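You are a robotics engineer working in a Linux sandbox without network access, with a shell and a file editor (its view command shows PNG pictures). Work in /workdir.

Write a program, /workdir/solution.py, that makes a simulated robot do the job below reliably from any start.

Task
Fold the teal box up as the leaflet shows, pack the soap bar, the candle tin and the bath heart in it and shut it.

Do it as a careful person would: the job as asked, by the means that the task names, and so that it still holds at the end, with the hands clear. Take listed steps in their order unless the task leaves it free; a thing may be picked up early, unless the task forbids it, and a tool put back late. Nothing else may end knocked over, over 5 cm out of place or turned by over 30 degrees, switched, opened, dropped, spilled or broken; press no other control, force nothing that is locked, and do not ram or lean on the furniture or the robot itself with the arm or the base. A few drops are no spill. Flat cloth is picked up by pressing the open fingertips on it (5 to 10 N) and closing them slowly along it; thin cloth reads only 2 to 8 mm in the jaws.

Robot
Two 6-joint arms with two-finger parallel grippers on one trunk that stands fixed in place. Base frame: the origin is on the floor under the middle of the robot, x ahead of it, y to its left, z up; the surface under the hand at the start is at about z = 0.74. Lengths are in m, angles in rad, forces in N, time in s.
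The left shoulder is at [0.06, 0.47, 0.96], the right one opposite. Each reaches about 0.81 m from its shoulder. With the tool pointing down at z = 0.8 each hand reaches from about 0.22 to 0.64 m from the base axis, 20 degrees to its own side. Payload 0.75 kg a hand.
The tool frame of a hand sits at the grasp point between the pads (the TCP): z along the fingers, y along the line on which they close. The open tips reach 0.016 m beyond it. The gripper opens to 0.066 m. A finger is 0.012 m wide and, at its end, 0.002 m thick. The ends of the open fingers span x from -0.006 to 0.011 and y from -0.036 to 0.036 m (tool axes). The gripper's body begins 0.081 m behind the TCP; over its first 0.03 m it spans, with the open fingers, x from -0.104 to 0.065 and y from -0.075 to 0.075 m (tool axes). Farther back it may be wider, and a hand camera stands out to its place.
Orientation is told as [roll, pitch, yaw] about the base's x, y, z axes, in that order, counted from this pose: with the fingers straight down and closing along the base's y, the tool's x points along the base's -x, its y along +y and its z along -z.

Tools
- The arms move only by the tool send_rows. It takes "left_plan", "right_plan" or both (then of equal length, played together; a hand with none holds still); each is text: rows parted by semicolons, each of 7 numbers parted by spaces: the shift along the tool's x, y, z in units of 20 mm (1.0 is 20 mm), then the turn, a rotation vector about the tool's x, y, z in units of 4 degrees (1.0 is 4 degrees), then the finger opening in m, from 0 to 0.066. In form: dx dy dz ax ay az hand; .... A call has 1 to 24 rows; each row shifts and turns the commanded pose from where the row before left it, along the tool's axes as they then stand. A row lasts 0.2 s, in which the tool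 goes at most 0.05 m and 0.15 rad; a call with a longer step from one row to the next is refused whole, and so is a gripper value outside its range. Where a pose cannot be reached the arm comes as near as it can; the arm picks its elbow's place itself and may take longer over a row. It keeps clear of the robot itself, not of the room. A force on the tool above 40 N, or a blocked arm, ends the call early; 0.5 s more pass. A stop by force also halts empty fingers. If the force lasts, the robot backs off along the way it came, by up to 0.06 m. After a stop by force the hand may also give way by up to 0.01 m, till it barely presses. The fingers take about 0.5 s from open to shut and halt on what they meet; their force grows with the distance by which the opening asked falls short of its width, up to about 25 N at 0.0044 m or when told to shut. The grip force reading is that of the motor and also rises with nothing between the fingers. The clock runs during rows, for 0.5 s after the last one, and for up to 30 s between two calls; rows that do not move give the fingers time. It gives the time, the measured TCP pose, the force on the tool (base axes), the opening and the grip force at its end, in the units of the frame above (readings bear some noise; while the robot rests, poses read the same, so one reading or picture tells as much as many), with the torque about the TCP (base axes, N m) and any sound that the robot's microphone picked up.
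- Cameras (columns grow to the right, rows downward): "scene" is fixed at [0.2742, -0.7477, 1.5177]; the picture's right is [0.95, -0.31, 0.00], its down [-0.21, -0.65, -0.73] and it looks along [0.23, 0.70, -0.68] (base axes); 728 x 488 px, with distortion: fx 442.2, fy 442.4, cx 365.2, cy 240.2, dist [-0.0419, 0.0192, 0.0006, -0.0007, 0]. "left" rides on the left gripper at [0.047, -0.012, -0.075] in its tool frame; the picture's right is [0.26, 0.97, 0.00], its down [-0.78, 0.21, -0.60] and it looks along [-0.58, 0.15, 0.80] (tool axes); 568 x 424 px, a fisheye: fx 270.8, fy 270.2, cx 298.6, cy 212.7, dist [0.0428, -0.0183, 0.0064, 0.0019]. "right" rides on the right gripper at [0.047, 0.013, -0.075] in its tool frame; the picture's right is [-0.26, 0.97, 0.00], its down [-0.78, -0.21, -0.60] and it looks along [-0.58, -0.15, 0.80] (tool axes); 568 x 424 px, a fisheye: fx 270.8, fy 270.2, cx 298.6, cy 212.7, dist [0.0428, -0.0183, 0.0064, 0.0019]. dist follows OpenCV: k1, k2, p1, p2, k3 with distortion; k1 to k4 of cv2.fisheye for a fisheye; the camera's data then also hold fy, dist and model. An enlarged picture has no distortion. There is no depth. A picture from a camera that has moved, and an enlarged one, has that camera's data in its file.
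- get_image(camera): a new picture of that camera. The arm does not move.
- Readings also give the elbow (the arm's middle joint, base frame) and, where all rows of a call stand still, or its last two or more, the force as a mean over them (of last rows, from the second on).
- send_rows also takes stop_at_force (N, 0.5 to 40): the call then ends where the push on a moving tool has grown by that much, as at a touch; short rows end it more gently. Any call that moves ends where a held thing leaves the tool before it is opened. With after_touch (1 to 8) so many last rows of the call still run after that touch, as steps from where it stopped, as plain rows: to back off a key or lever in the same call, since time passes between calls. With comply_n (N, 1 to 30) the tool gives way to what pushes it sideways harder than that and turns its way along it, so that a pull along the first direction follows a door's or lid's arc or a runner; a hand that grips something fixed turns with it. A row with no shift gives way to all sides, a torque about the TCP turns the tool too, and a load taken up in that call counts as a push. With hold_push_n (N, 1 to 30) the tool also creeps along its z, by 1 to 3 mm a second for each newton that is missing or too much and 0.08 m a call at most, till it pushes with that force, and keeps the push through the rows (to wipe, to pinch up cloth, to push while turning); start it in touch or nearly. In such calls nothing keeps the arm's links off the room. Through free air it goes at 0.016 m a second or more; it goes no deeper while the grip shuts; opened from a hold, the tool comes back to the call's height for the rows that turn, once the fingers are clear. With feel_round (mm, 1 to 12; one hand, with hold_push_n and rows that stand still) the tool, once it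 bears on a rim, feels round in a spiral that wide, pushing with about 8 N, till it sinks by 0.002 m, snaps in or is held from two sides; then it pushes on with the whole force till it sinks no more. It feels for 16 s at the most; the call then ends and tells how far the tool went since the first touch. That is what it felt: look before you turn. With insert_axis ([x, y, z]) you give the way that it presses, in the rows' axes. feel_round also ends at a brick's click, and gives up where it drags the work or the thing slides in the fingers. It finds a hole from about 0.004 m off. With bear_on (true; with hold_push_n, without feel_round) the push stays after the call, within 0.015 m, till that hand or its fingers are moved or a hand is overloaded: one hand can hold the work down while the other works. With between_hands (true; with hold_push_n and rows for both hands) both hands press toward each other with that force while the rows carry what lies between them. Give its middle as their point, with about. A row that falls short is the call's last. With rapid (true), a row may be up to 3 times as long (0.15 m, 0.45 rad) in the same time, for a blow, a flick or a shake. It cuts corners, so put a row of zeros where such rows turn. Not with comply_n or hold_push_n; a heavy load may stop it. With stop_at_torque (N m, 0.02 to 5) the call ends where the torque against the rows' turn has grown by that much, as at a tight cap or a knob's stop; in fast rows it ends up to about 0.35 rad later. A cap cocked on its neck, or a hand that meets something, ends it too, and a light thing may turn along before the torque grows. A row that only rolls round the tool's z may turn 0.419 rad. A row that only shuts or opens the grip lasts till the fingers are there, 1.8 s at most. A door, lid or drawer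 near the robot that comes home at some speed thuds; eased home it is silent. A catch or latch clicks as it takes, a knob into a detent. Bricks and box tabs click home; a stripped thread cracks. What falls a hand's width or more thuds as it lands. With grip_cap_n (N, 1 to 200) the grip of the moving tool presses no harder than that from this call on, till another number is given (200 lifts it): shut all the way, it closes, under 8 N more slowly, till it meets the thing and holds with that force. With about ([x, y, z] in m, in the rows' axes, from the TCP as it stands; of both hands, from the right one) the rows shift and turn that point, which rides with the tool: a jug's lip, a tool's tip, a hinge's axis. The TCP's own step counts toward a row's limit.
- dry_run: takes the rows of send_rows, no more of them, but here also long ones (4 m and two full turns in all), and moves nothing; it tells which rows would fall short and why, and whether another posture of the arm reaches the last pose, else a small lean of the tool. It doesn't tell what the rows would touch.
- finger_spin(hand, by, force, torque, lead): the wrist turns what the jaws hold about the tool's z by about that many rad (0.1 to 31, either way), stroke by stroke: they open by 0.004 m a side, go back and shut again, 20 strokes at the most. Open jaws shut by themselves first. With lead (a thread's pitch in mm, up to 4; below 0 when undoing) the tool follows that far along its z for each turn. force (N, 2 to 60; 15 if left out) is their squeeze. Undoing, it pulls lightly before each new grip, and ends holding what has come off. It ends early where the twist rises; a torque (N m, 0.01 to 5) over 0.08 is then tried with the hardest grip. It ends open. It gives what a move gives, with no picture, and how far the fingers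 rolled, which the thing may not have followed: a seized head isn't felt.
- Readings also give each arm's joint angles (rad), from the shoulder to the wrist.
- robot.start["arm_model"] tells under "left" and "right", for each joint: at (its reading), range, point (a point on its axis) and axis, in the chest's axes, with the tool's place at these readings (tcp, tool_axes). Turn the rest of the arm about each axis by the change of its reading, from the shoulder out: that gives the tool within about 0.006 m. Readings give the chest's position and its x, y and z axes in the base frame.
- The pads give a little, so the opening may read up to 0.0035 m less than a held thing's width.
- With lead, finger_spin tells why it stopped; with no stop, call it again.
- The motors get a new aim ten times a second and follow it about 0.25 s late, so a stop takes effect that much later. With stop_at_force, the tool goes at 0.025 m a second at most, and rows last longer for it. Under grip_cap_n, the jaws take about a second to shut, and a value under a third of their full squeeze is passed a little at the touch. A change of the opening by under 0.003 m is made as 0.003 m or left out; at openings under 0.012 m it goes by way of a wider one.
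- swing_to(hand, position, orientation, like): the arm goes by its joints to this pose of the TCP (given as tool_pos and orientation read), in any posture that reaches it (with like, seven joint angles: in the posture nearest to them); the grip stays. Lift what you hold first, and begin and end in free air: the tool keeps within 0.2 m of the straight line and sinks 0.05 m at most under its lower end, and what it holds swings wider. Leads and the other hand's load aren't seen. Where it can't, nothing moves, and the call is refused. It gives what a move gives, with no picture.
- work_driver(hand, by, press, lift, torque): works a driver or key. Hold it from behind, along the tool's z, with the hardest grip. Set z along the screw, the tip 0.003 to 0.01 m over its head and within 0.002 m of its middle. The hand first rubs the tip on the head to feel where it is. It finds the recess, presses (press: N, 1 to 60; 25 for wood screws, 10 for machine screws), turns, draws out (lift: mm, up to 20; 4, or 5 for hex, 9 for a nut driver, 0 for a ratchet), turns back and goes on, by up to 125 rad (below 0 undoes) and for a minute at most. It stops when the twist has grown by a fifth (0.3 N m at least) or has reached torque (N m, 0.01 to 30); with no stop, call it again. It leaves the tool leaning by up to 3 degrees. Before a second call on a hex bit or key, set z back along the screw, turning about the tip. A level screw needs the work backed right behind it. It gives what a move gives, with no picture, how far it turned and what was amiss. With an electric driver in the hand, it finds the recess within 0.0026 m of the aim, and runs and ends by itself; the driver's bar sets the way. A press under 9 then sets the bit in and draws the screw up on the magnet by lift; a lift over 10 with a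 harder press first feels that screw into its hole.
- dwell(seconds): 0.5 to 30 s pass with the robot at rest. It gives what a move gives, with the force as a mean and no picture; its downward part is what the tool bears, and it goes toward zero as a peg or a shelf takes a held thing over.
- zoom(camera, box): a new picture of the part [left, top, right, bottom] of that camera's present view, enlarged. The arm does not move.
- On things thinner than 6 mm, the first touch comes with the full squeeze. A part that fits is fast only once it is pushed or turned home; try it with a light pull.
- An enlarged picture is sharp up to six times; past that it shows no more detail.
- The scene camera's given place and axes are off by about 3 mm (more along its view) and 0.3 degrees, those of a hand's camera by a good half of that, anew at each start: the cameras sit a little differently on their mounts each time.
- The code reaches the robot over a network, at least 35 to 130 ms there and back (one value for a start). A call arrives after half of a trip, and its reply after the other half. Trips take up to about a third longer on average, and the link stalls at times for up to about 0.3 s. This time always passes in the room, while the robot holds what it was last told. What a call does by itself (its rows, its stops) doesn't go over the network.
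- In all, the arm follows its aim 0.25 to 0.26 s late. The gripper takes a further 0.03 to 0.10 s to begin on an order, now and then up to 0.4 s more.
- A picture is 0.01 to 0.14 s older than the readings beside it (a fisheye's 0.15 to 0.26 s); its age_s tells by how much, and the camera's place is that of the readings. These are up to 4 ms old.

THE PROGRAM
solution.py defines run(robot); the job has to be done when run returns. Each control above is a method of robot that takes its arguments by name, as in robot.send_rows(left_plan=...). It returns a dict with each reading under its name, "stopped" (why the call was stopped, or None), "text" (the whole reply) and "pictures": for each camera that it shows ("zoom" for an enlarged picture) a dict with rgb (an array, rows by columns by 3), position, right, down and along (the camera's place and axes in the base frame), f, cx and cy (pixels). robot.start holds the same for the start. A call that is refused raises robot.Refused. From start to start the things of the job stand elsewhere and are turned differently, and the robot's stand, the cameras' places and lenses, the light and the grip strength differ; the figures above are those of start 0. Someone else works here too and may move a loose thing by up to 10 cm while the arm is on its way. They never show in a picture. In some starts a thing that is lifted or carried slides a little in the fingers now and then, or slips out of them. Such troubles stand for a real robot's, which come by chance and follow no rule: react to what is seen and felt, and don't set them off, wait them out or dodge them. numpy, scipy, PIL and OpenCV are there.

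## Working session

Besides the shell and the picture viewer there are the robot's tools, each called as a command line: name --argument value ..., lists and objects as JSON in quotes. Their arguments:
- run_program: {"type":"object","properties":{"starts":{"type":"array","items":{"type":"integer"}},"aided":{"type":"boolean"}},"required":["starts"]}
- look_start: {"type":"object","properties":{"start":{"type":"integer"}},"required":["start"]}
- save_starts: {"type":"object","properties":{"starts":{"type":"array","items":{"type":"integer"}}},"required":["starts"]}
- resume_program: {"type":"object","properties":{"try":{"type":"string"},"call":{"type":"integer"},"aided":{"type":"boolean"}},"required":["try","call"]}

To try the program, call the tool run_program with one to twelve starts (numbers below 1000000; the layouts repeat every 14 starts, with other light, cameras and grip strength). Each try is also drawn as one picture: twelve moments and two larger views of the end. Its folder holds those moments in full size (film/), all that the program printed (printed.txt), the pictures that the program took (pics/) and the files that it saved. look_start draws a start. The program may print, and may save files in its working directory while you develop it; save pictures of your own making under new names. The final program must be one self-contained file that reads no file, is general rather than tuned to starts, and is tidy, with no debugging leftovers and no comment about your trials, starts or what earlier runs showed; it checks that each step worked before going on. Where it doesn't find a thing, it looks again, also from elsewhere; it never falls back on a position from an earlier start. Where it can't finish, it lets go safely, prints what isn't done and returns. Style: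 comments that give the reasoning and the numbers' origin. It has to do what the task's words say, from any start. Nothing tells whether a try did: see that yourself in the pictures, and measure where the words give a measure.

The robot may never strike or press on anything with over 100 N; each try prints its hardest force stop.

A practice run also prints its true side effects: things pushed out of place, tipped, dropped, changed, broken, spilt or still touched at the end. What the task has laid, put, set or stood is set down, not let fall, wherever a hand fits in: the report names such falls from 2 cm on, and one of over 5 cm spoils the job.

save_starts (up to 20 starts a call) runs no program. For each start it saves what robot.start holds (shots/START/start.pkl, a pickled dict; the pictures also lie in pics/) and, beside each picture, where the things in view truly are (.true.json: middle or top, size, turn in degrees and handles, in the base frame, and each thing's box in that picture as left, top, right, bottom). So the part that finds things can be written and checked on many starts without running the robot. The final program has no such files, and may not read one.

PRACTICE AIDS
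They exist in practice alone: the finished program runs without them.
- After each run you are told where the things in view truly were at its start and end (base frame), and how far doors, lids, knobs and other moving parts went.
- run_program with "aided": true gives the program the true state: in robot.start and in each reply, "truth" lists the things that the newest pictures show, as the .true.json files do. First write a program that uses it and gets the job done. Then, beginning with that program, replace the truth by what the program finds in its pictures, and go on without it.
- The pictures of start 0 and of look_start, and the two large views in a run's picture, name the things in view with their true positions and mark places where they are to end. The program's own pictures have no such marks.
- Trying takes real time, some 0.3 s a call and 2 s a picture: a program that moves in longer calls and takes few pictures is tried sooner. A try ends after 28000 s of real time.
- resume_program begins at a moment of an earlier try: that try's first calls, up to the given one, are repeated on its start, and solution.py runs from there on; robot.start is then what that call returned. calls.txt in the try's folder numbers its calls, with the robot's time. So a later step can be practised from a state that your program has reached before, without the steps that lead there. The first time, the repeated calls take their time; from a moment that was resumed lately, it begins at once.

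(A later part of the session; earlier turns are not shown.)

```bash
cd /workdir && cat new/e_hands.py
```

```text
# ---------------------------------------------------------------- what the hands do

HOLD = 22                      # N on the box, enough to keep it still against a fold
GENTLE, FULL = 12, 200         # grip limits: for a single board or a gift, and none
FRONT = ('front', 'top', 'inner')


class Hands(Planner):
    """The single operations. Each says in `expected` what it should do to the creases, for the next look to check."""

    def __init__(self, rig):
        super().__init__(rig)
        self.expected = {}
        self.lid_hand = self.front_hand = None
        self.near = 1          # the sign of u on the robot's side of the box

    def picture(self, name):
        view = self.rig.picture(name)
        if self.leaflet:
            view.ignore(self.leaflet.outline())
        return view

    def travel(self, goals, held=0.):
        lack, legs = self.route(goals, held)
        if lack > 0.02:
            raise Trouble('there is no clear way for the hands')
        for leg in legs:
            paths = {}
            for hand in goals:
                now, end = self.arms[hand].goal(), leg[hand][-1]
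                if sum(now.apart(end)) + abs(now.gap - end.gap) > 0.001:
                    paths[hand] = leg[hand]
            if paths:
                self.rig.move(paths, speed=0.22, spin=0.7, carrying=held > 0)

    def approach(self, goals):
        """Travel to just before a touch, and make sure there that nothing has been moved meanwhile."""
        self.travel(goals)
        view = self.picture(max(goals, key=lambda hand: goals[hand].gap))
        if wrongness([view], self.box) > 0.04:
            raise Trouble('the box is not where it was')
        if self.note_gifts([view]):
            raise Trouble('a gift has been moved')

    def let_up(self, *hands):
        """Straight up from where the hands truly are, so that a push does not turn into a drag."""
        self.rig.move({hand: self.arms[hand].tool().opened(self.arms[hand].goal().gap).above(0.08) for hand in hands},
                      speed=0.2, learn=False)

    # ------------------------------------------------------------ holding and sliding

    def holding(self, spot, R, force=HOLD, box=None):
        point = (box or self.box).at(*spot, 1.5) + UP * corner_drop(R)
        return tip_at(point, R).pushing(point, -UP * force)

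    def holds(self, hand, spots):
        """Options for pressing shut fingers on one of some spots, the first being the best."""
        return [Option(dislike + 0.1 * k, [self.holding(spot, R)], (spot, R))
                for k, spot in enumerate(spots) for dislike, R in finger_ways(hand, self.box.at(*spot))]

    def slide(self, goal):
        """A fingertip on the floor and one on the lid: rubber grips card better than card grips the table."""
        boxes = [self.box.placed(pose) for pose in np.linspace(self.box.pose, goal, 5)]
        hands = self.front_hand, self.lid_hand
        spots = ([('floor', u, v) for u in (0, -40, 40) for v in (-30, 20)],
                 [('lid', u, v) for u in (0, -40, 40) for v in (200, 260)])
        options = [[Option(x.dislike, [self.holding(*x.choice, 0, box) for box in boxes[::4]], x.choice)
                    for x in self.holds(hand, places)] for hand, places in zip(hands, spots)]
        paths = {hand: [self.holding(*choice, 8, box) for box in boxes]
                 for hand, choice in zip(hands, self.best_pair(hands[0], *options, touch=PANELS, helper_touch=PANELS))}
        self.approach({hand: path[0].above(0.07) for hand, path in paths.items()})
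        self.rig.move({hand: path[0].above(0.003) for hand, path in paths.items()})
        self.rig.move({hand: path[0] for hand, path in paths.items()})
        self.box = boxes[-1]
        # The table drags with about 2.5 N a hand, which would leave the soft arms a centimetre behind.
        self.rig.move({hand: [pose.pushing(pose.p, 2.5 * unit(path[-1].p - path[0].p)) for pose in path[1:]]
                       for hand, path in paths.items()}, speed=0.05, rest=1)
        self.let_up(*hands)

    def shift_tray(self, goal):
        """Once the front wall is locked, it makes a handle."""
        hand, boxes = self.front_hand, [self.box.placed(pose) for pose in np.linspace(self.box.pose, goal, 3)]
        paths = [(abs(lean) / 60, [tip_at(box.at('floor', u, -88, 33), closing(box.axes('floor')[:, 1], lean, flip), 0.04)
                                   for box in boxes]) for u in (0, 45, -45) for lean in LEANS for flip in (1, -1)]
        path = self.best(hand, [Option(dislike, path, path) for dislike, path in paths], touch=PANELS)
        self.approach({hand: path[0].above(0.07)})
        self.rig.move({hand: path[0]})
        self.rig.move({hand: path[0].opened(0)}, rest=4, cap=GENTLE)
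        self.move_packed(boxes[-1])
        self.rig.move({hand: [pose.opened(0) for pose in path]}, speed=0.05, rest=1, learn=False)
        self.rig.move({hand: path[-1]}, rest=2, learn=False)
        self.let_up(hand)

    # ------------------------------------------------------------ flat panels

    def pry(self, hand, name, places, roll=36):
        """Lift the edge of a flat panel, under which no finger fits.

        One finger presses on the board just inside the crease, the other closes on the panel's cut edge; rolling the
        hand about the first finger then levers the panel up, and it stays at about 15 degrees.
        """
        depth = depth_of(name) + (depth_of('inner') - 0.003 if name == 'top' else 0)     # the tabs do not count
        span = min(depth + 0.011, 0.060)
        wide, tight = min(OPEN, span + 0.008), span - 0.008

        def pose(choice, angle, height, gap, inner=0, outer=0):
            along, lean, flip = choice
            crease, out, _ = self.box.crease(name, along)
            c, s = cos_sin(angle - 3)     # at first the outer finger is the lower one: it has to reach the table
            inward = -out * c - UP * s
            R = closing(inward, lean, flip)
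            point = np.r_[crease[:2], TABLE + 2 * HALF + height + corner_drop(R, -inward)] + out * (depth - span)
            return tip_at(point, R, gap, -inward).pushing(point, -UP * inner).pushing(point - inward * gap, -UP * outer)

        options = [Option(abs(lean) / 20 + 0.1 * k, [pose((along, lean, flip), x, 0, wide) for x in (0, roll / 2, roll)],
                          (along, lean, flip)) for k, along in enumerate(places) for lean in LEANS for flip in (1, -1)]
        choice = self.best(hand, options, touch=(name, 'inner'), avoid=[self.arms[other(hand)].goal()])
        self.approach({hand: pose(choice, 0, 0.07, wide)})
        self.expected = {'top': 2, 'inner': 13} if name == 'top' else {name: 15}
        # Each short call lets the arm learn its sag, as the finger has to meet an edge only 3 mm high.
        for height in (0.006, 0.003, 0.002):
            self.rig.move({hand: pose(choice, 0, height, wide)})
        self.rig.move({hand: pose(choice, 0, 0, wide, 23, 3)}, speed=0.02)
        self.rig.move({hand: pose(choice, 0, 0, span, 23, 3).opened(tight)}, rest=4, cap=GENTLE)
        width = self.arms[hand].width
        self.rig.move({hand: [pose(choice, x, 0, width - 0.002 * x / roll, 28).opened(tight)
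                              for x in np.linspace(3, roll, 8)]}, spin=0.25, rest=2)
        width = self.arms[hand].width
        self.rig.move({hand: [pose(choice, roll, 0, width, 8).opened(tight), pose(choice, roll, 0.002, width + 0.003, 3),
                              pose(choice, roll, 0.02, wide), pose(choice, roll, 0.07, wide)]}, speed=0.2, learn=False)

    def sweeping(self, name, choice, angles):
        """The pad of the outer finger behind a panel at each of these angles, the jaws open."""
        along, lean, flip = choice
        crease, out, up = self.box.crease(name, along)
        R, depth, path = closing(out, lean, flip, -up), depth_of(name), []
        for angle in angles:
            c, s = cos_sin(angle)
            radial, behind = out * c + up * s, out * s - up * c
            if angle < 90:      # the panel's edge rides on the pad
                edge = crease + radial * depth + behind * HALF
                point = edge - up * min(0.013 - 0.004 * angle / 90, edge[2] - TABLE - 0.002 - corner_drop(R))
            else:               # the fingertip rides on the panel
                point = crease + radial * (depth - 0.009) + behind * HALF - up * corner_drop(R) * c
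            # Towards the end a side wall needs more force, as it carries its ears down on to the blank.
            force = np.interp(angle, [110, 142, 158], [5, 11, 20]) if 'side' in name else 5
            path.append(tip_at(point, R, OPEN, -out).pushing(point, -behind * force))
        return path

    def sweep(self, name, places, spots, peak, rest):
        """Fold a pried panel over to `peak`, from where it springs back to about `rest`."""
        hand, helper, start = self.lid_hand, self.front_hand, self.box[name]
        crease, out, _ = self.box.crease(name)
        options = [Option(abs(lean) / 60 + 0.1 * k, self.sweeping(name, (along, lean, flip), [min(start, 20) - 10, 70, 110, peak]),
                          (along, lean, flip)) for k, along in enumerate(places) for lean in LEANS for flip in (1, -1)]
        choice, held = self.best_pair(hand, options, self.holds(helper, spots), self.box.folded({name: 90}), (name,))
        path, hold = self.sweeping(name, choice, np.r_[start:peak - 5:12, peak]), self.holding(*held)
        first = path[0].moved(out * 0.008)
        self.approach({hand: first.above(0.06), helper: hold.above(0.07)})
        self.expected = {name: rest}
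        self.rig.move({hand: first, helper: hold.above(0.003)})
        self.rig.move({hand: first, helper: hold})
        self.rig.move({hand: path}, speed=0.06, rest=2)
        if 'side' in name:
            self.expected.update({end + name[-1]: -40 for end in ('front ear', 'back ear')})
            # The ears resist, so go by the angle that the finger has truly reached.
            for more in range(3, 19, 3):
                offset = self.arms[hand].tip(-out) - crease
                if np.degrees(np.arctan2(offset[2], offset @ out)) > peak + 6 or np.linalg.norm(self.arms[hand].force) > 28:
                    break
                self.rig.move({hand: self.sweeping(name, choice, [peak + more])}, speed=0.03, rest=1)
            self.rig.wait(4)     # held for a while, a crease keeps about 8 degrees more
        back = [pose.slack() for pose in self.sweeping(name, choice, [peak - 15, 120, 100, 80])]
        self.rig.move({hand: back + [back[-1].moved(out * 0.012), back[-1].moved(out * 0.012 + UP * 0.04)]}, learn=False)
        self.let_up(helper)

    def fold_ear(self, name, peak):
        """Shut fingers circle the ear's crease, while the other hand pinches the side wall and presses it down."""
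        hand = self.front_hand if 'front' in name else self.lid_hand
        helper, side, end = other(hand), 'side' + name[-1], -1 if 'front' in name else 1
        crease, out, inward = self.box.folded({side: 90}).crease(name)
        start = self.box[name] - 35

        def arc(R, angles):
            path = []
            for angle in angles:
                c, s = cos_sin(angle)
                point = crease + UP * 0.02 + 0.042 * (out * c + inward * s)
                force = (inward * c - out * s) * 6 * np.clip(angle / 70, 0, 1)
                path.append(Pose(point - R[:, 0] * TIP_X, R).pushing(point, force))
            return path

        def brace(along, lean, flip):
            point, across, _ = self.box.crease(side, along)
            R = closing(across, lean, flip)
            point = point + UP * (HALF + corner_drop(R))
            return tip_at(point, R).pushing(point, -UP * HOLD)

        options = [Option(dislike, arc(R, np.linspace(start, peak, 5)), R)
                   for dislike, R in finger_ways(hand, crease, (0, 10, 20, 30))]
        braces = [(abs(lean) / 80 + 0.15 * k, brace(-end * along, lean, flip))
                  for k, along in enumerate((10, 30, 50)) for lean in LEANS for flip in (1, -1)]
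        R, hold = self.best_pair(hand, options, [Option(dislike, [x.opened(0.034)], x) for dislike, x in braces],
                                 None, (name, side), (side,))
        path, astride = arc(R, np.linspace(start, peak, 14)), hold.opened(0.034).above(0.004)
        self.approach({hand: path[0].above(0.04), helper: astride.above(0.07)})
        self.expected = {name: 92}
        self.rig.move({hand: path[0], helper: astride})
        self.rig.move({helper: hold.above(0.003)}, rest=2, cap=15)
        self.rig.move({helper: hold})
        self.rig.move({hand: path}, speed=0.07, rest=4)
        back = [pose.slack() for pose in arc(R, (peak - 24, 95, 60))]
        self.rig.move({hand: back + [back[-1].above(0.05)]}, speed=0.12, learn=False)
        self.rig.move({helper: astride}, learn=False, cap=FULL)
        self.let_up(helper)

    # ------------------------------------------------------------ the double front wall

    def ploughing(self, choice, steps):
        """The outer finger, sloped like a wedge, at (mm out from the front crease, mm high, push)."""
        along, _, flip = choice
        crease, out, _ = self.box.crease('front', along)
        c, s = cos_sin(35)
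        inward = -out * c + UP * s
        R = closing(inward, 0, flip)
        points = [(crease + out * far / 1000 + UP * (high / 1000 - HALF + corner_drop(R, inward)), push)
                  for far, high, push in steps]
        return [tip_at(point, R, OPEN, inward).pushing(point, -out * push) for point, push in points]

    def rolling(self, choice, angles):
        """The inner finger turns the inner wall over by these angles, while the outer one backs the front wall."""
        along, lean, flip = choice
        crease, out, _ = self.box.crease('front', along)
        path = []
        for angle in angles:
            turned = max(angle, 20)
            (c, s), (c2, s2) = cos_sin(turned), cos_sin(turned / 2)
            point = (crease + UP * depth_of('front') + depth_of('top') * (UP * c2 - out * s2)
                     + np.interp(angle, [30, 180], [0.022, 0.036]) * (UP * c - out * s) + HALF * (out * c + UP * s))
            # The raised wall has sprung back by half, so the finger starts well outside.
            point += (out * 0.085 - UP * 0.022) * (turned - angle) / 20
            c, s = cos_sin(np.interp(angle, [60, 90, 120, 150], [52, 35, 15, 0]))
            inward = -out * c + UP * s
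            gap = 0.044 if angle <= 60 else ((crease - point) @ out + HALF) / c
            pose = tip_at(point, closing(inward, lean * np.clip((angle - 75) / 75, 0, 1), flip), gap, -inward)
            push = np.interp(angle, [20, 60, 90, 120, 150, 180], [0, 6, 13, 13, 8, 6])
            path.append(pose.opened(gap - np.interp(angle, [100, 150], [0, 0.003]))
                        .pushing(point, -UP * push - out * 5 * (angle > 0)))
        return path

    @staticmethod
    def across(ridge, R, force=0):
< truncated lines 253-259 >
....crease('front')[1], 45 * self.near
        done, chain = self.box.folded(dict.fromkeys(FRONT, 90)), FRONT + ('front earL', 'front earR')
        plough = [(119, 1, 0), (101, 1, 2), (97, 12, 3), (89, 24, 4), (45, 27, 6), (20, 36, 8), (1.5, 42, 9)]

        def whole(choice):
            return self.ploughing(choice, plough[::2]) + self.rolling(choice, [0, 60, 120, 180])

        options = [Option(self.cost(hand, Option(abs(lean) / 100, whole((along, lean, flip)), None), done, chain),
                          self.rolling((along, lean, flip), [180]), (along, lean, flip))
                   for lean in range(-30, 31, 5) for flip in (1, -1)]
        ways = [(abs(aside) / 100 + (58 - lean) / 50, self.box.at('floor', -u * self.near, -88, 55),
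                 pointing(compass(out) + aside, lean)) for u in (45, 65) for aside in range(-30, 31, 15) for lean in (50, 58)]
        choice, presser = self.best_pair(hand, options, [Option(x[0], [self.across(*x[1:])], x[1:]) for x in ways],
                                         done, chain, chain + ('sideL', 'sideR'))
        spots = [('floor', along, v) for v in (40, 55, 20)]
        hold = self.holding(*self.best(helper, self.holds(helper, spots), done, avoid=whole(choice)))
        path = self.ploughing(choice, plough)
        self.approach({hand: path[0].above(0.06), helper: hold.above(0.07)})
        self.expected = {'front': 90, 'top': 85, 'inner': 95}
        self.rig.move({hand: path[0], helper: hold.above(0.003)})
        self.rig.move({hand: path[0], helper: hold})
        self.rig.move({hand: path}, speed=0.08, rest=3)
        back = self.ploughing(choice, [(25, 40, 0), (60, 50, 0), (100, 75, 0), (140, 75, 0)])
        path = self.rolling(choice, [0, 20, 40, 60, 75, 90, 105, 120, 135, 150])
        self.rig.move({hand: back + [path[0].moved(out * 0.01 + UP * 0.03), path[0]]}, learn=False, rest=2)
        self.rig.clicks = 0
        for part in (path[1:4], path[4:6], path[6:8], path[8:]):
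            self.rig.move({hand: part}, speed=0.05, rest=2, cap=FULL)
        self.seat_tabs(self.rolling(choice, [180])[0], *presser)

    def seat_tabs(self, pose, ridge, R):
        """Pinch the two walls together and pull them down; the tabs drop in when pinch and pull ease off."""
        hand, helper = self.front_hand, self.lid_hand
        crease, out, _ = self.box.crease('front')

        def down(gap, force, inward=0.):
            return pose.moved(-out * inward - UP * 0.003).opened(gap).pushing(pose.p, -UP * force)

        self.rig.move({hand: down(0.026, 5, 0.008)}, rest=3)
        for _ in range(2):
            if not self.rig.clicks:
                for force, cap in ((2, FULL), (20, FULL), (10, 8), (4, 8)):
                    self.rig.move({hand: down(0, force)}, rest=5, cap=cap)
        self.let_up(helper)
        if not self.rig.clicks:
            self.box = self.box.folded(self.expected)
            ridge = ridge + out * ((self.arms[hand].tip() - crease) @ out + 0.0033)
            over = self.across(ridge, R)
            self.travel({helper: over.moved(UP * 0.025 - out * 0.05)})
            self.rig.move({helper: [over.moved(UP * 0.012 - out * 0.02), over.above(0.008)]})
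            for force in (8, 16, 25):
                if not self.rig.clicks:
                    self.rig.move({helper: self.across(ridge, R, force)}, rest=4)
            self.let_up(helper)
        self.rig.move({hand: pose.slack().opened(0.04)}, rest=3, cap=FULL)
        self.let_up(hand)

    # ------------------------------------------------------------ back wall and lid

    def lift_lid(self):
        """Pinch the flap and swing the lid up once, so that it stays high enough for a finger to get under it."""
        hand, helper = self.lid_hand, self.front_hand

        def swing(choice, totals, gap):
            # The back wall's crease takes two thirds of the swing.
            boxes = [self.box.folded(back=0.65 * total, lid=0.35 * total) for total in totals]
            return [tip_at(box.at('flap', 0, 337), closing(box.axes('flap')[:, 2], *choice, -box.axes('flap')[:, 1]), gap)
                    for box in boxes]

        start, peak = self.box['back'] + self.box['lid'], 60
        options = [Option(abs(lean) / 60, swing((lean, flip), (start, peak / 2, peak), 0.03), (lean, flip))
                   for lean in LEANS for flip in (1, -1)]
        choice, held = self.best_pair(hand, options, self.holds(helper, [('floor', 0, v) for v in (20, 0, -20)]),
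                                      None, ('flap',))
        first, hold = swing(choice, [start], 0.03)[0], self.holding(*held)
        self.approach({hand: first.moved(-first.R[:, 2] * 0.05), helper: hold.above(0.08)})
        self.expected = {'back': 10, 'lid': 7}
        self.rig.move({hand: first, helper: hold.above(0.003)})
        self.rig.move({hand: first, helper: hold})
        self.rig.move({hand: first.opened(0)}, rest=5, cap=GENTLE)
        self.rig.move({hand: swing(choice, np.linspace(start + 5, peak, 8), 0)}, rest=4, learn=False)
        self.rig.move({hand: swing(choice, np.linspace(peak - 8, 20, 5), 0)}, learn=False)
        last = swing(choice, [20], 0.04)[0]
        self.rig.move({hand: last}, rest=3, cap=FULL, learn=False)
        self.rig.move({hand: last.moved(-last.R[:, 2] * 0.05)}, learn=False)
        self.let_up(helper)

    def behind_lid(self, choice, totals, force=2):
        """A fingertip on the lid's outside; pushed there, the back wall rises first and then the lid tips over."""
        path = []
        for total in totals:
            back = np.interp(total, [0, 55, 110], [0, 36, 90])
            box = self.box.folded(back=back, lid=total - back)
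            normal, R = box.axes('lid')[:, 2], pointing(choice[0], np.interp(total, [110, 180], [58, 40]), choice[1])
            # Under a low lid the hand fits only at its end; later the finger slides in, to make room for the other.
            point = box.at('lid', 0, np.interp(total, [112, 145], [298, 215]), -1.5)
            point -= normal * 0.0052 * abs(normal @ R[:, 0])
            path.append(tip_at(point, R).pushing(point, normal * force))
        return path

    def push_lid(self, peak, rolls):
        """Push back wall and lid up to a sum of `peak` degrees, with the other hand clamping the front wall."""
        hand, helper = self.lid_hand, self.front_hand
        ahead, start = self.box.crease('front')[1], self.box['back'] + self.box['lid']
        ways = [(aside, (compass(ahead) + aside, roll)) for aside in range(-30, 31, 15) for roll in rolls]
        choice = self.best(hand, [Option(abs(aside) / 100, self.behind_lid(way, [start - 5, 60, 110, peak]), way)
                                  for aside, way in ways], Box(self.box.pose))
        ridge = self.box.at('floor', 0, -88, 54)
        clamps = [(abs(aside) / 100 + (58 - lean) / 50, self.across(ridge, pointing(compass(-ahead) + aside, lean, roll), 18))
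                  for aside in range(-30, 31, 15) for lean in (50, 58) for roll in (0, 45, -45, 90, -90)]
        clamp = self.best(helper, [Option(dislike, [pose], pose) for dislike, pose in clamps],
                          self.box.folded(back=90, lid=62), FRONT)
        first = self.behind_lid(choice, [start - 5], 0)[0]
        away = first.moved(-ahead * 0.06)
        self.approach({hand: away.above(0.06 if start < 30 else 0), helper: clamp.above(0.06)})
        self.expected = {'back': 32, 'lid': 8}
        self.rig.move({hand: away, helper: clamp.above(0.006)})
        self.rig.move({helper: clamp}, rest=1)
        self.rig.move({hand: [first] + self.behind_lid(choice, np.linspace(start, peak, 12))})
        return choice, clamp

    def raise_back(self):
        choice, _ = self.push_lid(112, (0, 90, -90))
        self.rig.wait(4)
        back = self.behind_lid(choice, np.linspace(105, 45, 7), 0)
        self.rig.move({self.lid_hand: back + [back[-1].moved(self.box.axes('floor')[:, 1] * 0.05)]}, learn=False)
        self.let_up(self.front_hand)

    def astride(self, flip, lid, flap, depth, gap=0.052):
        """One fingertip on the lid, the other on the flap, `depth` mm from its crease."""
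        box = self.box.folded(back=90, lid=lid, flap=flap)
        on_flap, along_lid = box.at('flap', 0, 315.6 + depth, -1.5), -box.axes('lid')[:, 1]
        to_lid = box.at('lid', 0, 315.6, -1.5) - on_flap
        to_lid -= along_lid * (to_lid @ along_lid)
        line = unit(to_lid + along_lid * np.sqrt(gap ** 2 - to_lid @ to_lid))
        return tip_at(on_flap, closing(line, 0, flip), gap, line).pushing(on_flap, box.axes('flap')[:, 2] * 3 * (flap > 80))

    def shut(self):
        """Bring the lid down and tuck the flap in, which then holds it by springing against the front wall.

        The flap clears that wall only when bent past 100 degrees. Pushing it so would open the back wall, so the lid
        hand backs that while the other takes the lid's front corner between its jaws.
        """
        hand, helper = self.lid_hand, self.front_hand
        ahead, flap = self.box.crease('front')[1], self.box['flap']
        steps = [(62, flap - 25, 33, 0.062), (68, flap - 10, 33, 0.056), (70, flap, 33), (70, max(85, flap), 33),
                 (71, 106, 32), (75, 106, 28), (80, 104, 22)]
        choice, clamp = self.push_lid(150, (90, -90))
        self.box = self.box.folded(back=90, lid=58)
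        self.expected = {'back': 88, 'lid': 91, 'flap': 89}
        self.rig.move({helper: [clamp.above(0.012), clamp.moved(UP * 0.04 + ahead * 0.07)]}, learn=False)
        flip = self.best(helper, [Option(0, [self.astride(flip, *step) for step in steps], flip) for flip in (1, -1)],
                         touch=PANELS)
        path = [self.astride(flip, *step) for step in steps]
        self.travel({helper: path[0].above(0.035)})
        self.rig.move({helper: path[0]}, speed=0.05)
        R = pointing(choice[0], 50, choice[1])
        point = self.box.at('back', 0, 130, -1.5) - ahead * 0.0052 * abs(ahead @ R[:, 0])
        backstop = tip_at(point, R).pushing(point, ahead * 2)
        self.rig.move({hand: [self.arms[hand].goal().moved(UP * 0.015 - ahead * 0.02),
                              backstop.moved(UP * 0.045 - ahead * 0.03), backstop.moved(-ahead * 0.015)]}, learn=False)
        self.rig.move({hand: backstop}, speed=0.04, rest=1)
        for part in (path[1:3], path[3:5], path[5:6], path[6:]):
            self.rig.move({helper: part}, speed=0.04, rest=3)
        # With one fingertip on the front wall's top, the other cannot press the lid in deeper than level.
        R, wall = closing(-ahead, 0, np.sign(path[0].R[:, 1] @ -ahead)), self.box.at('floor', 0, -87, 53)
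        for height, force in ((0.005, 4), (0, 15)):
            level = tip_at(wall + UP * height, R, 0.052, -ahead).pushing(wall - ahead * 0.052, -UP * force)
            self.rig.move({helper: level}, speed=0.04, rest=3)
        self.rig.wait(4)
        self.box = self.box.folded(self.expected)
        self.let_up(helper)
        self.rig.move({hand: backstop.moved(-ahead * 0.03)}, learn=False)

    # ------------------------------------------------------------ the gifts

    def plan_carry(self, name, place, line, hands):
        """The hand and its poses to take a gift and to put it at a place, there closing along `line` if one is given."""
        gift, found, plans = GIFTS[name], self.gifts[name], []

        def grip(point, along, lean, flip, gap):
            R = closing(along, lean, flip)
            return tip_at(point + UP * (0.004 + corner_drop(R)), R, gap)

        for hand, taken, lean, flip in itertools.product(hands, found.lines, range(-25, 26, 5), (1, -1)):
            for laid in [taken] if line is None else [line, -line]:
                take, put = grip(found.point, taken, lean, flip, OPEN), grip(place, laid, lean, flip, gift.width + 0.008)
                # Once over the gift, the hand had better not turn round.
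                dislike = abs(lean) / 60 + 0.3 * take.apart(self.arms[hand].goal())[1] * (len(hands) == 1)
                plans.append((self.cost(hand, Option(dislike, [take, put], None), touch=(name,),
                                        avoid=[self.arms[other(hand)].goal()]), hand, take, put))
        return min(plans, key=lambda plan: plan[0])

    def grips(self, hand, name):
        return self.arms[hand].width > 0.7 * GIFTS[name].width and self.arms[hand].squeeze > 3

    def carry(self, name, place, line=None):
        _, hand, take, put = self.plan_carry(name, place, line, HANDS)
        arm = self.arms[hand]
        for _ in range(4):
            self.travel({hand: take.above(0.09)})
            view = self.picture(hand)
            believed, seen = self.gifts.pop(name), find_gift(view, name)
            if seen is None:
                raise Trouble(f'the {name} is not where it was')
            self.gifts[name] = seen
            if line is not None and wrongness([view], self.box) > 0.1:
                raise Trouble('the box is not where it was')
            _, _, take, put = self.plan_carry(name, place, line, [hand])
            if np.linalg.norm(seen.point - believed.point) < 0.015:
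                break
        self.travel({hand: take.above(0.07)})
        self.rig.move({hand: take.above(0.035)})
        self.rig.move({hand: take})
        if arm.tool().p[2] > take.p[2] + 0.008:
            raise Trouble(f'a finger came down on the {name}')
        self.rig.move({hand: take.opened(0)}, rest=6, cap=GENTLE, learn=False)
        if not self.grips(hand, name):
            raise Trouble(f'the jaws missed the {name}')
        del self.gifts[name]
        try:
            self.set_down(hand, name, put, line is not None)
        except Trouble:
            if self.grips(hand, name):
                self.set_down(hand, name, take, False)
            raise
        # The picture has the last word, as a gift may have slid in the fingers.
        self.gifts[name] = find_gift(self.picture(hand), name) or Find(place, [put.R[:, 1]], 1.)

    def set_down(self, hand, name, put, check_box):
        """Bring the held gift to a pose, just over the height of the walls, lower it until it stands and let go."""
        def check():
            if not self.grips(hand, name):
                raise Trouble(f'the {name} slipped out of the fingers')

        arm, put = self.arms[hand], put.opened(0)
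        self.rig.move({hand: arm.goal().above(max(0, put.p[2] + 0.075 - arm.goal().p[2]))}, learn=False, carrying=True)
        check()
        self.travel({hand: put.above(0.075)}, GIFTS[name].radius)
        check()
        if check_box and wrongness([self.picture(hand)], self.box) > 0.04:
            raise Trouble('the box is not where it was')
        self.rig.move({hand: put.above(0.01)}, carrying=True)
        self.rig.move({hand: put.above(0.001)}, speed=0.03, rest=1, learn=False, carrying=True)
        check()
        self.rig.move({hand: put.opened(arm.width + 0.008)}, rest=2, cap=FULL, learn=False)
        self.let_up(hand)
```

```bash
cd /workdir && cat new/f_job.py; cat lib2.py
```

```text
# ---------------------------------------------------------------- the job

# Where the floor's middle should lie: the far side wall is in reach only with the blank drawn in, and the near one
# is clear of the robot's base plate only with it pushed out again.
DRAWN_IN, PUSHED_OUT = 0.35, 0.385
# Room that the hands need round the blank, as (half width, least v, greatest v) in mm; the last is behind the lid.
WORK_AREA = [(137, -147, 310), (88, -215, 358), (90, 358, 560)]
# Looks at the flat blank that set every joint differently: (x, y) from its middle, z, heading, lean, roll.
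CALIBRATION = [(-0.04, 0.15, 0.90, 40, 10, 0), (-0.04, 0.15, 0.84, 80, 30, -50), (0, 0.13, 0.83, 30, 30, 50),
               (-0.06, 0.16, 0.84, 60, 5, -70), (-0.02, 0.14, 0.82, 70, 20, 70), (-0.03, 0.14, 0.86, 50, 25, 0)]
# Further views of each hand's half of the table: x, y, z, heading, lean.
SURVEY = [(0.36, 0.42, 1.0, 70, 5), (0.33, 0.30, 1.04, 0, 0), (0.45, 0.25, 1.04, 40, 0), (0.33, 0.14, 1.06, 20, 0),
          (0.36, 0.45, 1.04, -20, 0)]
LOCKED = {'front': 90, 'top': 87, 'inner': 93, 'sideL': 91, 'sideR': 91, 'front earL': 90, 'front earR': 90}


class Step(NamedTuple):
    name: str
    station: float
    slack: float      # how far from there the box may lie
    done: object
    action: object
    will_do: object = None     # a lesser result that is accepted when trying again does not help


class Job(Hands):
    def __init__(self, rig):
        super().__init__(rig)
        self.worked = set()       # creases that may no longer be flat
        self.locked = False
        self.packed = {}          # name: (u, v) in the box
        self.finished = []
        self.count = Counter()
        self.table = None

    # ------------------------------------------------------------ looking

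    def calibrate(self, views):
        """Find the blank, and from views of it the true angles of the joints and the true places of the cameras."""
        sightings, box = [], None

        def take_in(new):
            for view in new:
                view.posed(self.rig)
                sighting = box and (sight_blank(view, box) or sight_blank(view, search_box([view], box, 0.06, 8)))
                if not sighting:
                    # The blank lies across in front of the robot, its lid to the left or to the right.
                    both = [sight_blank(view, search_box([view], Box([0.38, 0, yaw]), 0.24, 88)) for yaw in (0, np.pi)]
                    sighting = max((x for x in both if x and x.support > 100), key=lambda x: x.support, default=None)
                sightings.extend([sighting] if sighting else [])
            return adjust(self.rig, sightings)[0] if sightings else None

        self.box = (box := take_in(views)) or self.box
        self.park()
        views += [self.rig.picture(name) for name in ('scene', *HANDS)]
        self.box = (box := take_in(views[-3:])) or self.box
        middle = np.clip(self.box.at('floor', 0, 50)[:2], [0.36, -0.08], [0.43, 0.08])
        for x, y, z, heading, lean, roll in CALIBRATION:
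            self.rig.move({hand: Pose(np.r_[middle + [x, s * y], z], pointing(-s * heading, lean, s * roll), OPEN)
                           for hand, s in SIGN.items()}, speed=0.15, rest=1)
            views += [self.rig.picture(hand) for hand in HANDS]
            box = take_in(views[-2:])
        if sightings:
            sightings = [x for x, misfit in zip(sightings, adjust(self.rig, sightings)[1]) if misfit < 3]
        if min(sum(x.view.name == hand for x in sightings) for hand in HANDS) < 5:
            raise Trouble('the flat blank was not seen well enough')
        self.box = adjust(self.rig, sightings)[0]
        for view in views:
            view.posed(self.rig)
        self.leaflet = find_leaflet(views[:6], self.box) or find_leaflet(views, self.box)
        for view in views if self.leaflet else ():
            view.ignore(self.leaflet.outline())
        self.table = table_map(views)
        self.note_gifts(views[:6])
        self.lid_hand = 'left' if self.box.axes('floor')[1, 1] > 0 else 'right'
        self.front_hand, self.near = other(self.lid_hand), -SIGN[self.lid_hand]

    def park(self):
        """Both hands up from their work and home."""
        low = {hand: arm.goal().above(TABLE + 0.106 - arm.goal().p[2]) for hand, arm in self.arms.items()
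               if arm.goal().p[2] < TABLE + 0.1}
        if low:
            self.rig.move(low, speed=0.15, learn=False)
        self.travel({hand: self.home(hand) for hand in HANDS})

    def track(self, views, before):
        """The box that fits the views best: as the last operation should have left it, or else as it was."""
        names = [name for name in PANELS if name in self.expected]
        doubts = {name: 40 if name in names else 6 for name in PANELS
                  if name in self.worked and not (self.locked and name in LOCKED)}

        def fit(box):
            box = fit_box(views, box, {})
            return fit_box(views, scan_creases(views, box, names * 2), doubts)

        def badness(box):
            return wrongness(views, box)

        box = fit(self.box)
        if badness(box) > 0.01:
            starts = [self.box, before]
            box = min([box, fit(before)] + [fit(search_box(views, x, 0.14, 40)) for x in starts], key=badness)
        if badness(box) > 0.01:
            names = list(doubts)
            box = min(box, fit(box), key=badness)
        return box, badness(box)

    def look(self):
        """Bring the belief about the box and the gifts up to date."""
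        before = self.box
        self.worked |= set(self.expected)
        self.box = self.box.folded(self.expected)
        self.park()
        views = [self.picture(hand) for hand in HANDS]
        box, wrong = self.track(views, before)
        for place in SURVEY[1:4]:
            if wrong > 0.025:
                self.box = box
                views = self.survey(place) + [self.picture('scene')]
                box, wrong = self.track(views, before)
                self.park()
        if wrong > 0.05:
            raise Stuck('the box cannot be made out any more')
        self.expected = {}
        self.move_packed(box)
        self.note_gifts(views)

    def move_packed(self, box):
        self.box = box
        for name, spot in self.packed.items():
            self.gifts[name] = self.gifts[name]._replace(point=box.at('floor', *spot, 1.5))

    def survey(self, place):
        x, y, z, heading, lean = place
        self.travel({hand: Pose(np.array([x, s * y, z]), pointing(-s * heading, lean), OPEN) for hand, s in SIGN.items()})
        return [self.picture(hand) for hand in HANDS]

    def note_gifts(self, views):
        """Take over the nearest sight of each loose gift. Tells whether one has come near the box."""
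        came = False
        for name in GIFTS.keys() - self.packed.keys():
            finds = [x for x in (find_gift(view, name) for view in views) if x and (x.range < 0.45 or name not in self.gifts)]
            if finds:
                old, self.gifts[name] = self.gifts.get(name), min(finds, key=lambda x: x.range)
                moved = old is None or np.linalg.norm(old.point - self.gifts[name].point) > 0.02
                came |= moved and self.in_the_way(name, self.gifts[name].point, [self.box])
        return came

    def find_gifts(self):
        self.note_gifts([self.picture('scene')])
        for place in SURVEY:
            if len(self.gifts) < len(GIFTS):
                self.note_gifts(self.survey(place))

    # ------------------------------------------------------------ making room

    def on_table(self, points):
        """How far points lie inside the table's edges."""
        return sample(self.table, ((points - GRID[0, 0]) / CELL)[..., 1::-1])

    def station(self, x):
        """The pose nearest to x, square to the robot, with the blank clear of the leaflet and its floor on the table."""
        square = self.box.pose[2] + wrap((0 if self.lid_hand == 'left' else np.pi) - self.box.pose[2])

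        def cost(change):
            flat = Box([x + change[0], -0.015 * SIGN[self.lid_hand], square + np.radians(change[1])])
            supported = self.on_table(np.array([flat.at('floor', 60 * self.near, v) for v in (-60, 60)])).min()
            return ((change[0] / 0.02) ** 2 + (change[1] / 6) ** 2 + 300 * max(0, 0.02 - supported)
                    + 500 * max(0, 0.028 - self.from_leaflet(flat.corners()).min())), flat.pose

        return min(map(cost, itertools.product(np.arange(-0.05, 0.051, 0.005), range(-9, 10, 3))), key=lambda x: x[0])[1]

    @staticmethod
    def in_the_way(name, point, boxes, spare=0.):
        for box in boxes:
            u, v = box.local(point)
            gap = min(np.hypot(max(0, abs(u) - half), max(0, low - v, v - high)) for half, low, high in WORK_AREA)
            if gap / 1000 < GIFTS[name].radius + 0.025 + spare:
                return True
        return False

    def clear_away(self, name, boxes):
        """Set a gift down at the nearest free spot that a hand reaches well."""
        spots = [spot for spot in GRID[::10, ::10].reshape(-1, 3)
                 if self.on_table(spot) > 0.06 and self.from_leaflet(spot) > 0.09 and spot[0] > STAND[0] + 0.09
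                 and self.from_gifts(spot, (name,)) > 0.085 and not self.in_the_way(name, spot, boxes, 0.02)]
        plans = []
        for spot in sorted(spots, key=lambda x: np.linalg.norm(x - self.gifts[name].point))[:120:4]:
            plans.append((self.plan_carry(name, spot, None, HANDS)[0], spot))
            if plans[-1][0] < 0.6:
                break
        if not plans:
            raise Stuck(f'there is no free spot for the {name}')
        self.carry(name, min(plans, key=lambda plan: plan[0])[1])

    def preparation(self, step):
        """What has to be done before a step can be, if anything."""
        if len(self.gifts) < len(GIFTS):
            return self.find_gifts,
        goal = self.station(step.station)
        off = np.abs(goal - self.box.pose) / step.slack / [1, 1.5, 5]
        shift = off.max() > 1 or self.from_leaflet(self.box.corners()).min() < 0.008
        if not step.name.startswith('pack'):
            boxes = [self.box.placed(pose) for pose in np.linspace(self.box.pose, goal, 4 if shift else 1)]
            boxes += [self.box.placed(self.station(x)) for x in (step.station, PUSHED_OUT)]
            for name in GIFTS:
                if name not in self.packed and self.in_the_way(name, self.gifts[name].point, boxes):
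                    return self.clear_away, name, boxes
        if shift:
            return (self.shift_tray if self.locked else self.slide), goal
        return None

    # ------------------------------------------------------------ the steps

    def fold_panel(self, name, pry_at, sweep_at, spots, peak, rest):
        if self.box[name] < 8:
            self.pry(self.lid_hand, name, pry_at)
        else:
            # A crease keeps about 0.6 of its fold, so one that has come out short is taken that much further.
            more = (rest - self.box[name]) / 0.6 if self.box[name] > rest - 30 else 0
            self.sweep(name, sweep_at, spots, min(peak + more, 150 if 'side' in name else 174), rest)

    def fold_front(self):
        if sum(self.box[name] for name in FRONT) < 7:
            self.pry(self.front_hand, 'top', [0], roll=44)
        else:
            self.roll_front()

    def front_locked(self):
        """Unlocked, the three creases spring back by far more than these bounds."""
        if self.box['front'] > 80 and abs(self.box['top'] + self.box['inner'] - 180) < 30:
            self.locked, self.box = True, self.box.folded(LOCKED)
        return self.locked

    def fold_back(self):
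        # From a sum of 12 degrees on, the lid's end is 4 cm high and a finger fits under it.
        if self.box['back'] + self.box['lid'] < 12:
            self.lift_lid()
        else:
            self.raise_back()

    def spot(self, name):
        u, v = GIFTS[name].spot
        return self.box.at('floor', u * self.near, v, 1.5)

    def pack(self, name):
        self.carry(name, self.spot(name), self.box.axes('floor')[:, 0 if GIFTS[name].across else 1])

    def is_packed(self, name, tolerance):
        if name in self.gifts and np.linalg.norm((self.gifts[name].point - self.spot(name))[:2]) < tolerance:
            self.packed[name] = self.box.local(self.gifts[name].point)
        return name in self.packed

    def steps(self):
        """The leaflet's steps. Wings and flap get their creases while the lid still lies on the table."""
        def crease(name, least, action, station=PUSHED_OUT, slack=0.03):
            return Step('fold the ' + name, station, slack, lambda: self.box[name] >= least, action,
                        lambda: self.box[name] >= least - 12)

        def panel(name, least, *how, **where):
            return crease(name, least, lambda: self.fold_panel(name, *how), **where)

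        near, far = ('R', 'L')[::self.near]
        inward = {'R': -1, 'L': 1}
        steps = [panel('side' + side, 85, pry_at, [20, 40], [('floor', 45 * inward[side], v) for v in (-20, -50)],
                       142, 93, station=station, slack=0.014)
                 for side, pry_at, station in ((far, [60, 40, 75], DRAWN_IN), (near, [20, 50, 75], PUSHED_OUT))]
        for name in (end + side for end in ('back ear', 'front ear') for side in (far, near)):
            steps.append(crease(name, 78, lambda name=name: self.fold_ear(name, 160 if self.box[name] > 55 else 149)))
        steps.append(Step('roll the front wall', PUSHED_OUT, 0.03, self.front_locked, self.fold_front))
        for side in (near, far):
            spots = [('lid', 40 * inward[side], 160), ('lid', 0, 160), ('back', 0, 120)]
            steps.append(panel('wing' + side, 86, [10, 30], [0], spots, 172, 94))
        steps.append(panel('flap', 58, [0, 30, -30], [0], [('lid', 0, 160), ('back', 0, 120)], 127, 69))
        steps.append(Step('raise the back wall', PUSHED_OUT, 0.035, lambda: self.box['back'] + self.box['lid'] > 28,
                          self.fold_back, lambda: self.box['back'] + self.box['lid'] > 15))
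        for name in GIFTS:
            steps.append(Step('pack the ' + name, PUSHED_OUT, 0.045, lambda name=name: self.is_packed(name, 0.009),
                              lambda name=name: self.pack(name), lambda name=name: self.is_packed(name, 0.02)))
        steps.append(Step('shut the lid', PUSHED_OUT, 0.045, lambda: self.box['lid'] > 84 and self.box['back'] > 80, self.shut))
        return steps

    def back_off(self):
        """Drop every push, let go of the card and draw the hands back along their fingers."""
        for arm in self.arms.values():
            arm.halt(arm.width)
        loose = {hand: arm.tool().opened(min(OPEN, arm.width + 0.01) if arm.width > 0.001 else 0)
                 for hand, arm in self.arms.items()}
        self.rig.move(loose, rest=2, learn=False, cap=FULL)
        low = {hand: pose.moved(-pose.R[:, 2] * 0.06 + UP * 0.02) for hand, pose in loose.items() if pose.p[2] < 0.98}
        if low:
            self.rig.move(low, learn=False)

    def attempt(self, action, *arguments):
        """Do one operation and look at what came of it."""
        for action, arguments in [(action, arguments)] + [(self.back_off, ())] * 3:
            try:
                action(*arguments)
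                return self.look()
            except Trouble as trouble:
                print(f'Backing off: {trouble}.')
        raise Stuck('the hands cannot get clear')

    def work(self):
        start = self.rig.robot.start['pictures']
        views = [View(name, start[name], self.arms.get(name)) for name in ('scene', *HANDS)]
        for _ in range(3):
            if self.lid_hand is None:
                self.attempt(self.calibrate, views)
                views = []
        if self.lid_hand is None:
            raise Stuck('the flat blank was not found')
        self.carry_on()

    def carry_on(self):
        for step in self.steps()[len(self.finished):]:
            while not (step.done() or self.count[step.name] >= 4 and step.will_do and step.will_do()):
                first = self.preparation(step)
                self.count[(step.name, 'preparing') if first else step.name] += 1
                if self.count[step.name] > 7 or self.count[step.name, 'preparing'] > 10:
                    raise Stuck(f'could not {step.name}')
                self.attempt(*(first or [step.action]))
            self.finished.append(step.name)


def run(robot):
    job = Job(Rig(robot))
    try:
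        job.work()
        print('The box is folded, packed and shut.')
    except Stuck as reason:
        print(f'Giving up: {reason}.')
        try:
            job.back_off()
            job.park()
        except Trouble as trouble:
            print(f'The hands stay where they are: {trouble}.')
        print('Not done:', ', '.join(step.name for step in job.steps()[len(job.finished):]))
import glob,os
exec(''.join(open(f).read() for f in sorted(glob.glob('/workdir/new/[a-f]_*.py'))))
import pickle,json,time
np.set_printoptions(precision=1,suppress=True,linewidth=200)
def start_of(k): return pickle.load(open(f'/workdir/shots/{k}/start.pkl','rb'))
def truth_of(k):
    T={}
    for f in glob.glob(f'/workdir/shots/{k}/pics/*.true.json'):
        d=json.load(open(f)); d=d if isinstance(d,list) else d.get('things',d)
        T.update({t['name']:t for t in d})
    return T
class Still:
    class Refused(Exception): pass
    def __init__(s,k): s.start=start_of(k)
```

```bash
cd /workdir && sed -n 248,264p new/e_hands.py; cat fake.py; cat build.py; cat L; ls src exp; cat src/*dev* 2>/dev/null | head -150
```

```text
                        .pushing(point, -UP * push - out * 5 * (angle > 0)))
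        return path

    @staticmethod
    def across(ridge, R, force=0):
        """Leaning fingers laid over the top of a wall."""
        return tip_at(ridge + unit(R[:, 2] * [1, 1, 0]) * 0.011, R).pushing(ridge, -UP * force)

    def roll_front(self):
        """Raise the front wall, roll its inner half over the ears and press the tabs into their slots."""
        hand, helper = self.front_hand, self.lid_hand
        out, along = self.box.crease('front')[1], 45 * self.near
        done, chain = self.box.folded(dict.fromkeys(FRONT, 90)), FRONT + ('front earL', 'front earR')
        plough = [(119, 1, 0), (101, 1, 2), (97, 12, 3), (89, 24, 4), (45, 27, 6), (20, 36, 8), (1.5, 42, 9)]

        def whole(choice):
            return self.ploughing(choice, plough[::2]) + self.rolling(choice, [0, 60, 120, 180])
"""Kinematic stand-in for the robot: catches planning errors before a real run."""
import sys,os,runpy,pickle,base64,numpy as np,tempfile
G=runpy.run_path('solution.py'); S=G['run'].__globals__
start=pickle.load(open('shots/4/start.pkl','rb'))
class Fake:
    class Refused(Exception): pass
    def __init__(s):
        s.start=dict(start,truth=[]); s.t=0; s.w={}; s.cmd={}; s.q={}; s.kin={}; s.sag={}; s.low={}
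        d=pickle.loads(base64.b64decode(S['STATE']))[0] if 'STATE' in S else None
        for h in S['HANDS']:
            k=s.kin[h]=S['Kin'](start,h)
            if d: a=d['arm'][h]; k.__dict__.update(a['kin']); s.cmd[h]=a['cmd']; s.q[h]=a['qc'].copy(); s.w[h]=a['grip']; s.sag[h]=a['bias'].copy()
            else: s.cmd[h]=S['pose_of'](start,h); s.q[h]=k.q0.copy(); s.w[h]=0.066; s.sag[h]=np.zeros(6)
            s.low[h]=999
    def reply(s):
        r=dict(time=s.t,text='',stopped=None,truth=[])
        for h,k in s.kin.items():
            q=s.q[h]-s.sag[h]; p,R=k.fk(q)
            r.update({h+'_tool_pos':p,h+'_orientation':S['R2rpy'](R),h+'_joint angles':np.insert(q,2,0),h+'_gripper_width':s.w[h],h+'_contact_force':np.zeros(3),h+'_ft_torque':np.zeros(3),h+'_gripper_force':5.})
        return r
    def send_rows(s,**k):
        for h in s.kin:
            if h+'_plan' not in k: continue
            rows=np.array([[float(x) for x in r.split()] for r in k[h+'_plan'].split(';')]); assert len(rows)<=24
            for r in rows:
                p,R=s.cmd[h]; s.cmd[h]=(p+R@r[:3]*0.02,R@S['expv'](np.radians(r[3:6]*4))); s.w[h]=r[6]
                q,e=s.kin[h].ik(s.cmd[h],s.q[h])
                if e>0.002: print('SHORT',h,s.cmd[h][0]*1000,e)
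                if np.abs(q-s.q[h]).max()>0.5: print('FAST',h,s.cmd[h][0]*1000,np.degrees(q-s.q[h]))
                s.q[h]=q; s.low[h]=min(s.low[h],abs(np.degrees(q[4])))
        s.t+=0.2*len(rows)+0.5; return s.reply()
    def dwell(s,seconds): s.t+=seconds; return s.reply()
    def get_image(s,camera): return dict(s.reply(),pictures={camera:start['pictures'][camera]})
    def zoom(s,camera,box): return dict(s.reply(),pictures={'zoom':start['pictures'][camera]})
os.chdir(tempfile.mkdtemp()); f=Fake(); S['FAKE']=True; G['run'](f); print('fake ok: %.0f s, least wrist bend'%f.t,{h:round(v) for h,v in f.low.items()})
if len(sys.argv)>1: print(open('log.txt').read())
import sys,base64,os
parts=['base','kin','vis','rig','cal']+[p for p in ('track','plan','ops') if os.path.exists(f'src/{p}.py')]+['dev']
s=''.join(open(f'src/{p}.py').read() for p in parts)
if len(sys.argv)>2: s+='STATE=%r\n'%base64.b64encode(open(sys.argv[2],'rb').read())
open('solution.py','w').write(s+open(sys.argv[1]).read())
compile(open('solution.py').read(),'solution.py','exec')
#!/bin/bash
cd /workdir; cat $(ls -d runs/* | tail -1)/log.txt | cut -c1-${1:-230}
exp:
e1.py
e2.py
e3.py
e3b.py
e4.py
e5.py
e6.py
e7.py
e8.py
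e9.py
f1.py
f2.py
f3.py
f4.py
f5.py
f6.py
f7.py
f8.py
g1.py
g2.py
g3.py
g4.py
g5.py
g6.py
h1.py
h2.py
h3.py

src:
base.py
cal.py
dev.py
kin.py
ops.py
plan.py
rig.py
track.py
vis.py
import base64, sys, io
np.set_printoptions(precision=1,suppress=True,linewidth=220)
NAMES={'teal box':'floor','teal box lid':'lid','teal box inner wall':'inner','teal box back wall':'back','teal box front wall':'front','teal box wall top':'top','teal box right side':'sideR','teal box left side':'sideL','teal box right lid wing':'wingR','teal box left lid wing':'wingL','teal box right front ear':'fearR','teal box left front ear':'fearL','teal box right back ear':'bearR','teal box left back ear':'bearL','teal box lid flap':'flap'}
LOG=[]
def log(*a):
    LOG.append(' '.join(str(x) for x in a))
    with open('log.txt','w') as f: f.write('\n'.join(LOG)+'\n')
def angles_of(T): return {NAMES[t['name']]:t['now'] for t in T or [] if 'now' in t and t['name'] in NAMES}
def truth_line(T):
    b=[t for t in T or [] if t['name']=='teal box']
    return (('box %s y%.0f t%s '%(b[0]['centre'],b[0]['yaw'],b[0]['tilt'])) if b else '')+' '.join('%s %.0f'%kv for kv in sorted(angles_of(T).items()) if abs(kv[1])>0.5)
def save_pic(pic,name): cv2.imwrite(name+'.jpg',pic['rgb'][...,::-1],[1,92])
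def zoom_at(rig,P,half=0.08,cam='scene',ref=None):
    ref=ref or rig.ref
    a=project(ref,P,rig.camera(ref))[0]; d=np.linalg.norm(np.asarray(P)-rig.camera(ref)[0]); r=max(half*ref['f']/d,41)
    a=np.clip(a,[r*1.5,r],[728-r*1.5,488-r])
    return rig.picture('scene',[a[0]-r*1.5,a[1]-r,a[0]+r*1.5,a[1]+r])
def checkpoint(name,rig,**k):
    rb=rig.robot; rig.robot=None
    d=dict(rig.__dict__); d['arm']={h:dict(a.__dict__,kin=dict(a.kin.__dict__)) for h,a in rig.arm.items()}
    d['ref']={k:v for k,v in rig.ref.items() if k!='rgb'}
    pickle.dump((d,k),open('cp_%s.pkl'%name,'wb')); rig.robot=rb; log('checkpoint',name,'call',rig.n)
def restore(robot):
    d,k=pickle.loads(base64.b64decode(STATE)); rig=Rig.__new__(Rig); rig.__dict__.update(d); rig.robot=robot; arms={}
    for h,v in d['arm'].items():
        a=Arm.__new__(Arm); a.load=np.zeros(6); a.__dict__.update(v); a.kin=Kin.__new__(Kin); a.kin.__dict__.update(v['kin']); arms[h]=a
    rig.arm=arms
    return rig,k
def truth_box(T):
    T={t['name']:t for t in T}; b=T['teal box']
    return np.r_[b['centre'][:2],np.radians(b['yaw'])]
def calibrate_dev(rig):
    box=truth_box(rig.robot.start['truth']); sights=[]
    rig.ref=rig.picture('scene')
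    for k in ('scene','left','right'):
        s=locate_camera(rig.picture(k),box,6 if k!='scene' else 0)
        if s: sights.append(s)
    box,res=adjust(rig,sights,box)
    m=box[:2]+expv([0,0,box[2]])[:2,1]*0.05
    for i,(dx,dy,z,head,lean,roll) in enumerate([(-.04,.15,.9,40,10,0),(-.04,.15,.84,80,30,-50),(0,.13,.83,30,30,50),(-.06,.16,.84,60,5,-70),(-.02,.14,.82,70,20,70),(-.03,.14,.86,50,25,0)]):
        rig.move(speed=0.15,rest=1,**{h:[([m[0]+dx,m[1]+s*dy,z],aim(-s*head,lean,s*roll))] for h,s in zip(HANDS,(1,-1))})
        for h in HANDS:
            s=locate_camera(rig.picture(h),box,3 if i<2 else 0)
            if s: sights.append(s)
        box,res=adjust(rig,sights,box)
    log('box',box[:2]*1000,np.degrees(box[2]),'res',res,[s['n'] for s in sights])
    for h,a in rig.arm.items(): log(h,'off',np.degrees(a.off),'mount',a.mount[:3]*1000,np.degrees(a.mount[3:]),'bias',np.degrees(a.bias))
    return box
def hand_zoom(rig,h,P=None,half=0.05):
    return rig.picture(h)
GAUGE=np.array([-0.0026,-0.0008])
FAKE=False
def note(job,tag,h,pad=None,*names):
    r=job.rig.call('dwell',seconds=0.5); a=job.arm[h]; A=angles_of(r['truth'])
    log('%-7s'%tag,'#%d'%job.rig.n,h[0],job.box.local(tip_of(a,pad)).round().astype(int),'F',a.force.round().astype(int),'w %.1f sq %.0f'%(a.width*1000,a.squeeze),*['%s %s'%(n,A.get(n)) for n in names])
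def snap(job,P=None,half=0.17,name=None):
    save_pic(zoom_at(job.rig,job.box.at('floor',0,0,30) if P is None else P,half),name or 'p%03d'%job.rig.n)
def sense(job,**guess):
    old=dict(job.box.ang); job.box.ang.update(guess)
    if FAKE: return
    T=peek(job,tag='look'); job.things={**getattr(job,'things',{}),**{t['name']:t for t in T}}; job.box.ang.update(angles_of(T)); N={NAMES[t['name']]:t for t in T if t['name'] in NAMES}
    F=job.box.frames(); mid=lambda n:(POLY[n].min(0)+POLY[n].max(0))/2
    names=[n for n in N if not n.startswith('wing')]
    A=np.array([job.box.local(F[n][0]+F[n][1]@mid(n))[:2]/1000 for n in names]); Bt=np.array([N[n]['centre'][:2] for n in names])+GAUGE
    a,b=A-A.mean(0),Bt-Bt.mean(0); yaw=np.arctan2((a[:,0]*b[:,1]-a[:,1]*b[:,0]).sum(),(a*b).sum())
    job.box.pose=np.r_[Bt.mean(0)-expv([0,0,yaw])[:2,:2]@A.mean(0),yaw]
    log('sense',job.box.pose[:2]*1000,'%.1f'%np.degrees(yaw),*['%s %.0f'%(n,v) for n,v in job.box.ang.items() if abs(v-old.get(n,0))>1.5])
def resume(robot):
    rig,k=restore(robot); box=Box(k['box']); box.ang=k.get('ang',{}); return Job(rig,box)
def keep(job,name): checkpoint(name,job.rig,box=job.box.pose,ang=dict(job.box.ang))
def peek(job,*hands,tag='peek'):
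    if FAKE: return
    T={}
    for h in hands or HANDS:
        pic=job.rig.picture(h); T.update({t['name']:t for t in job.rig.truth})
        pickle.dump(dict(pic,rgb=cv2.imencode('.png',pic['rgb'])[1],truth=job.rig.truth,box=job.box.pose,ang=dict(job.box.ang),arms={k:a.tool()+(a.width,) for k,a in job.arm.items()}),open('v%04d_%s_%s.pkl'%(job.rig.n,tag,h[0]),'wb'))
    return list(T.values())
```

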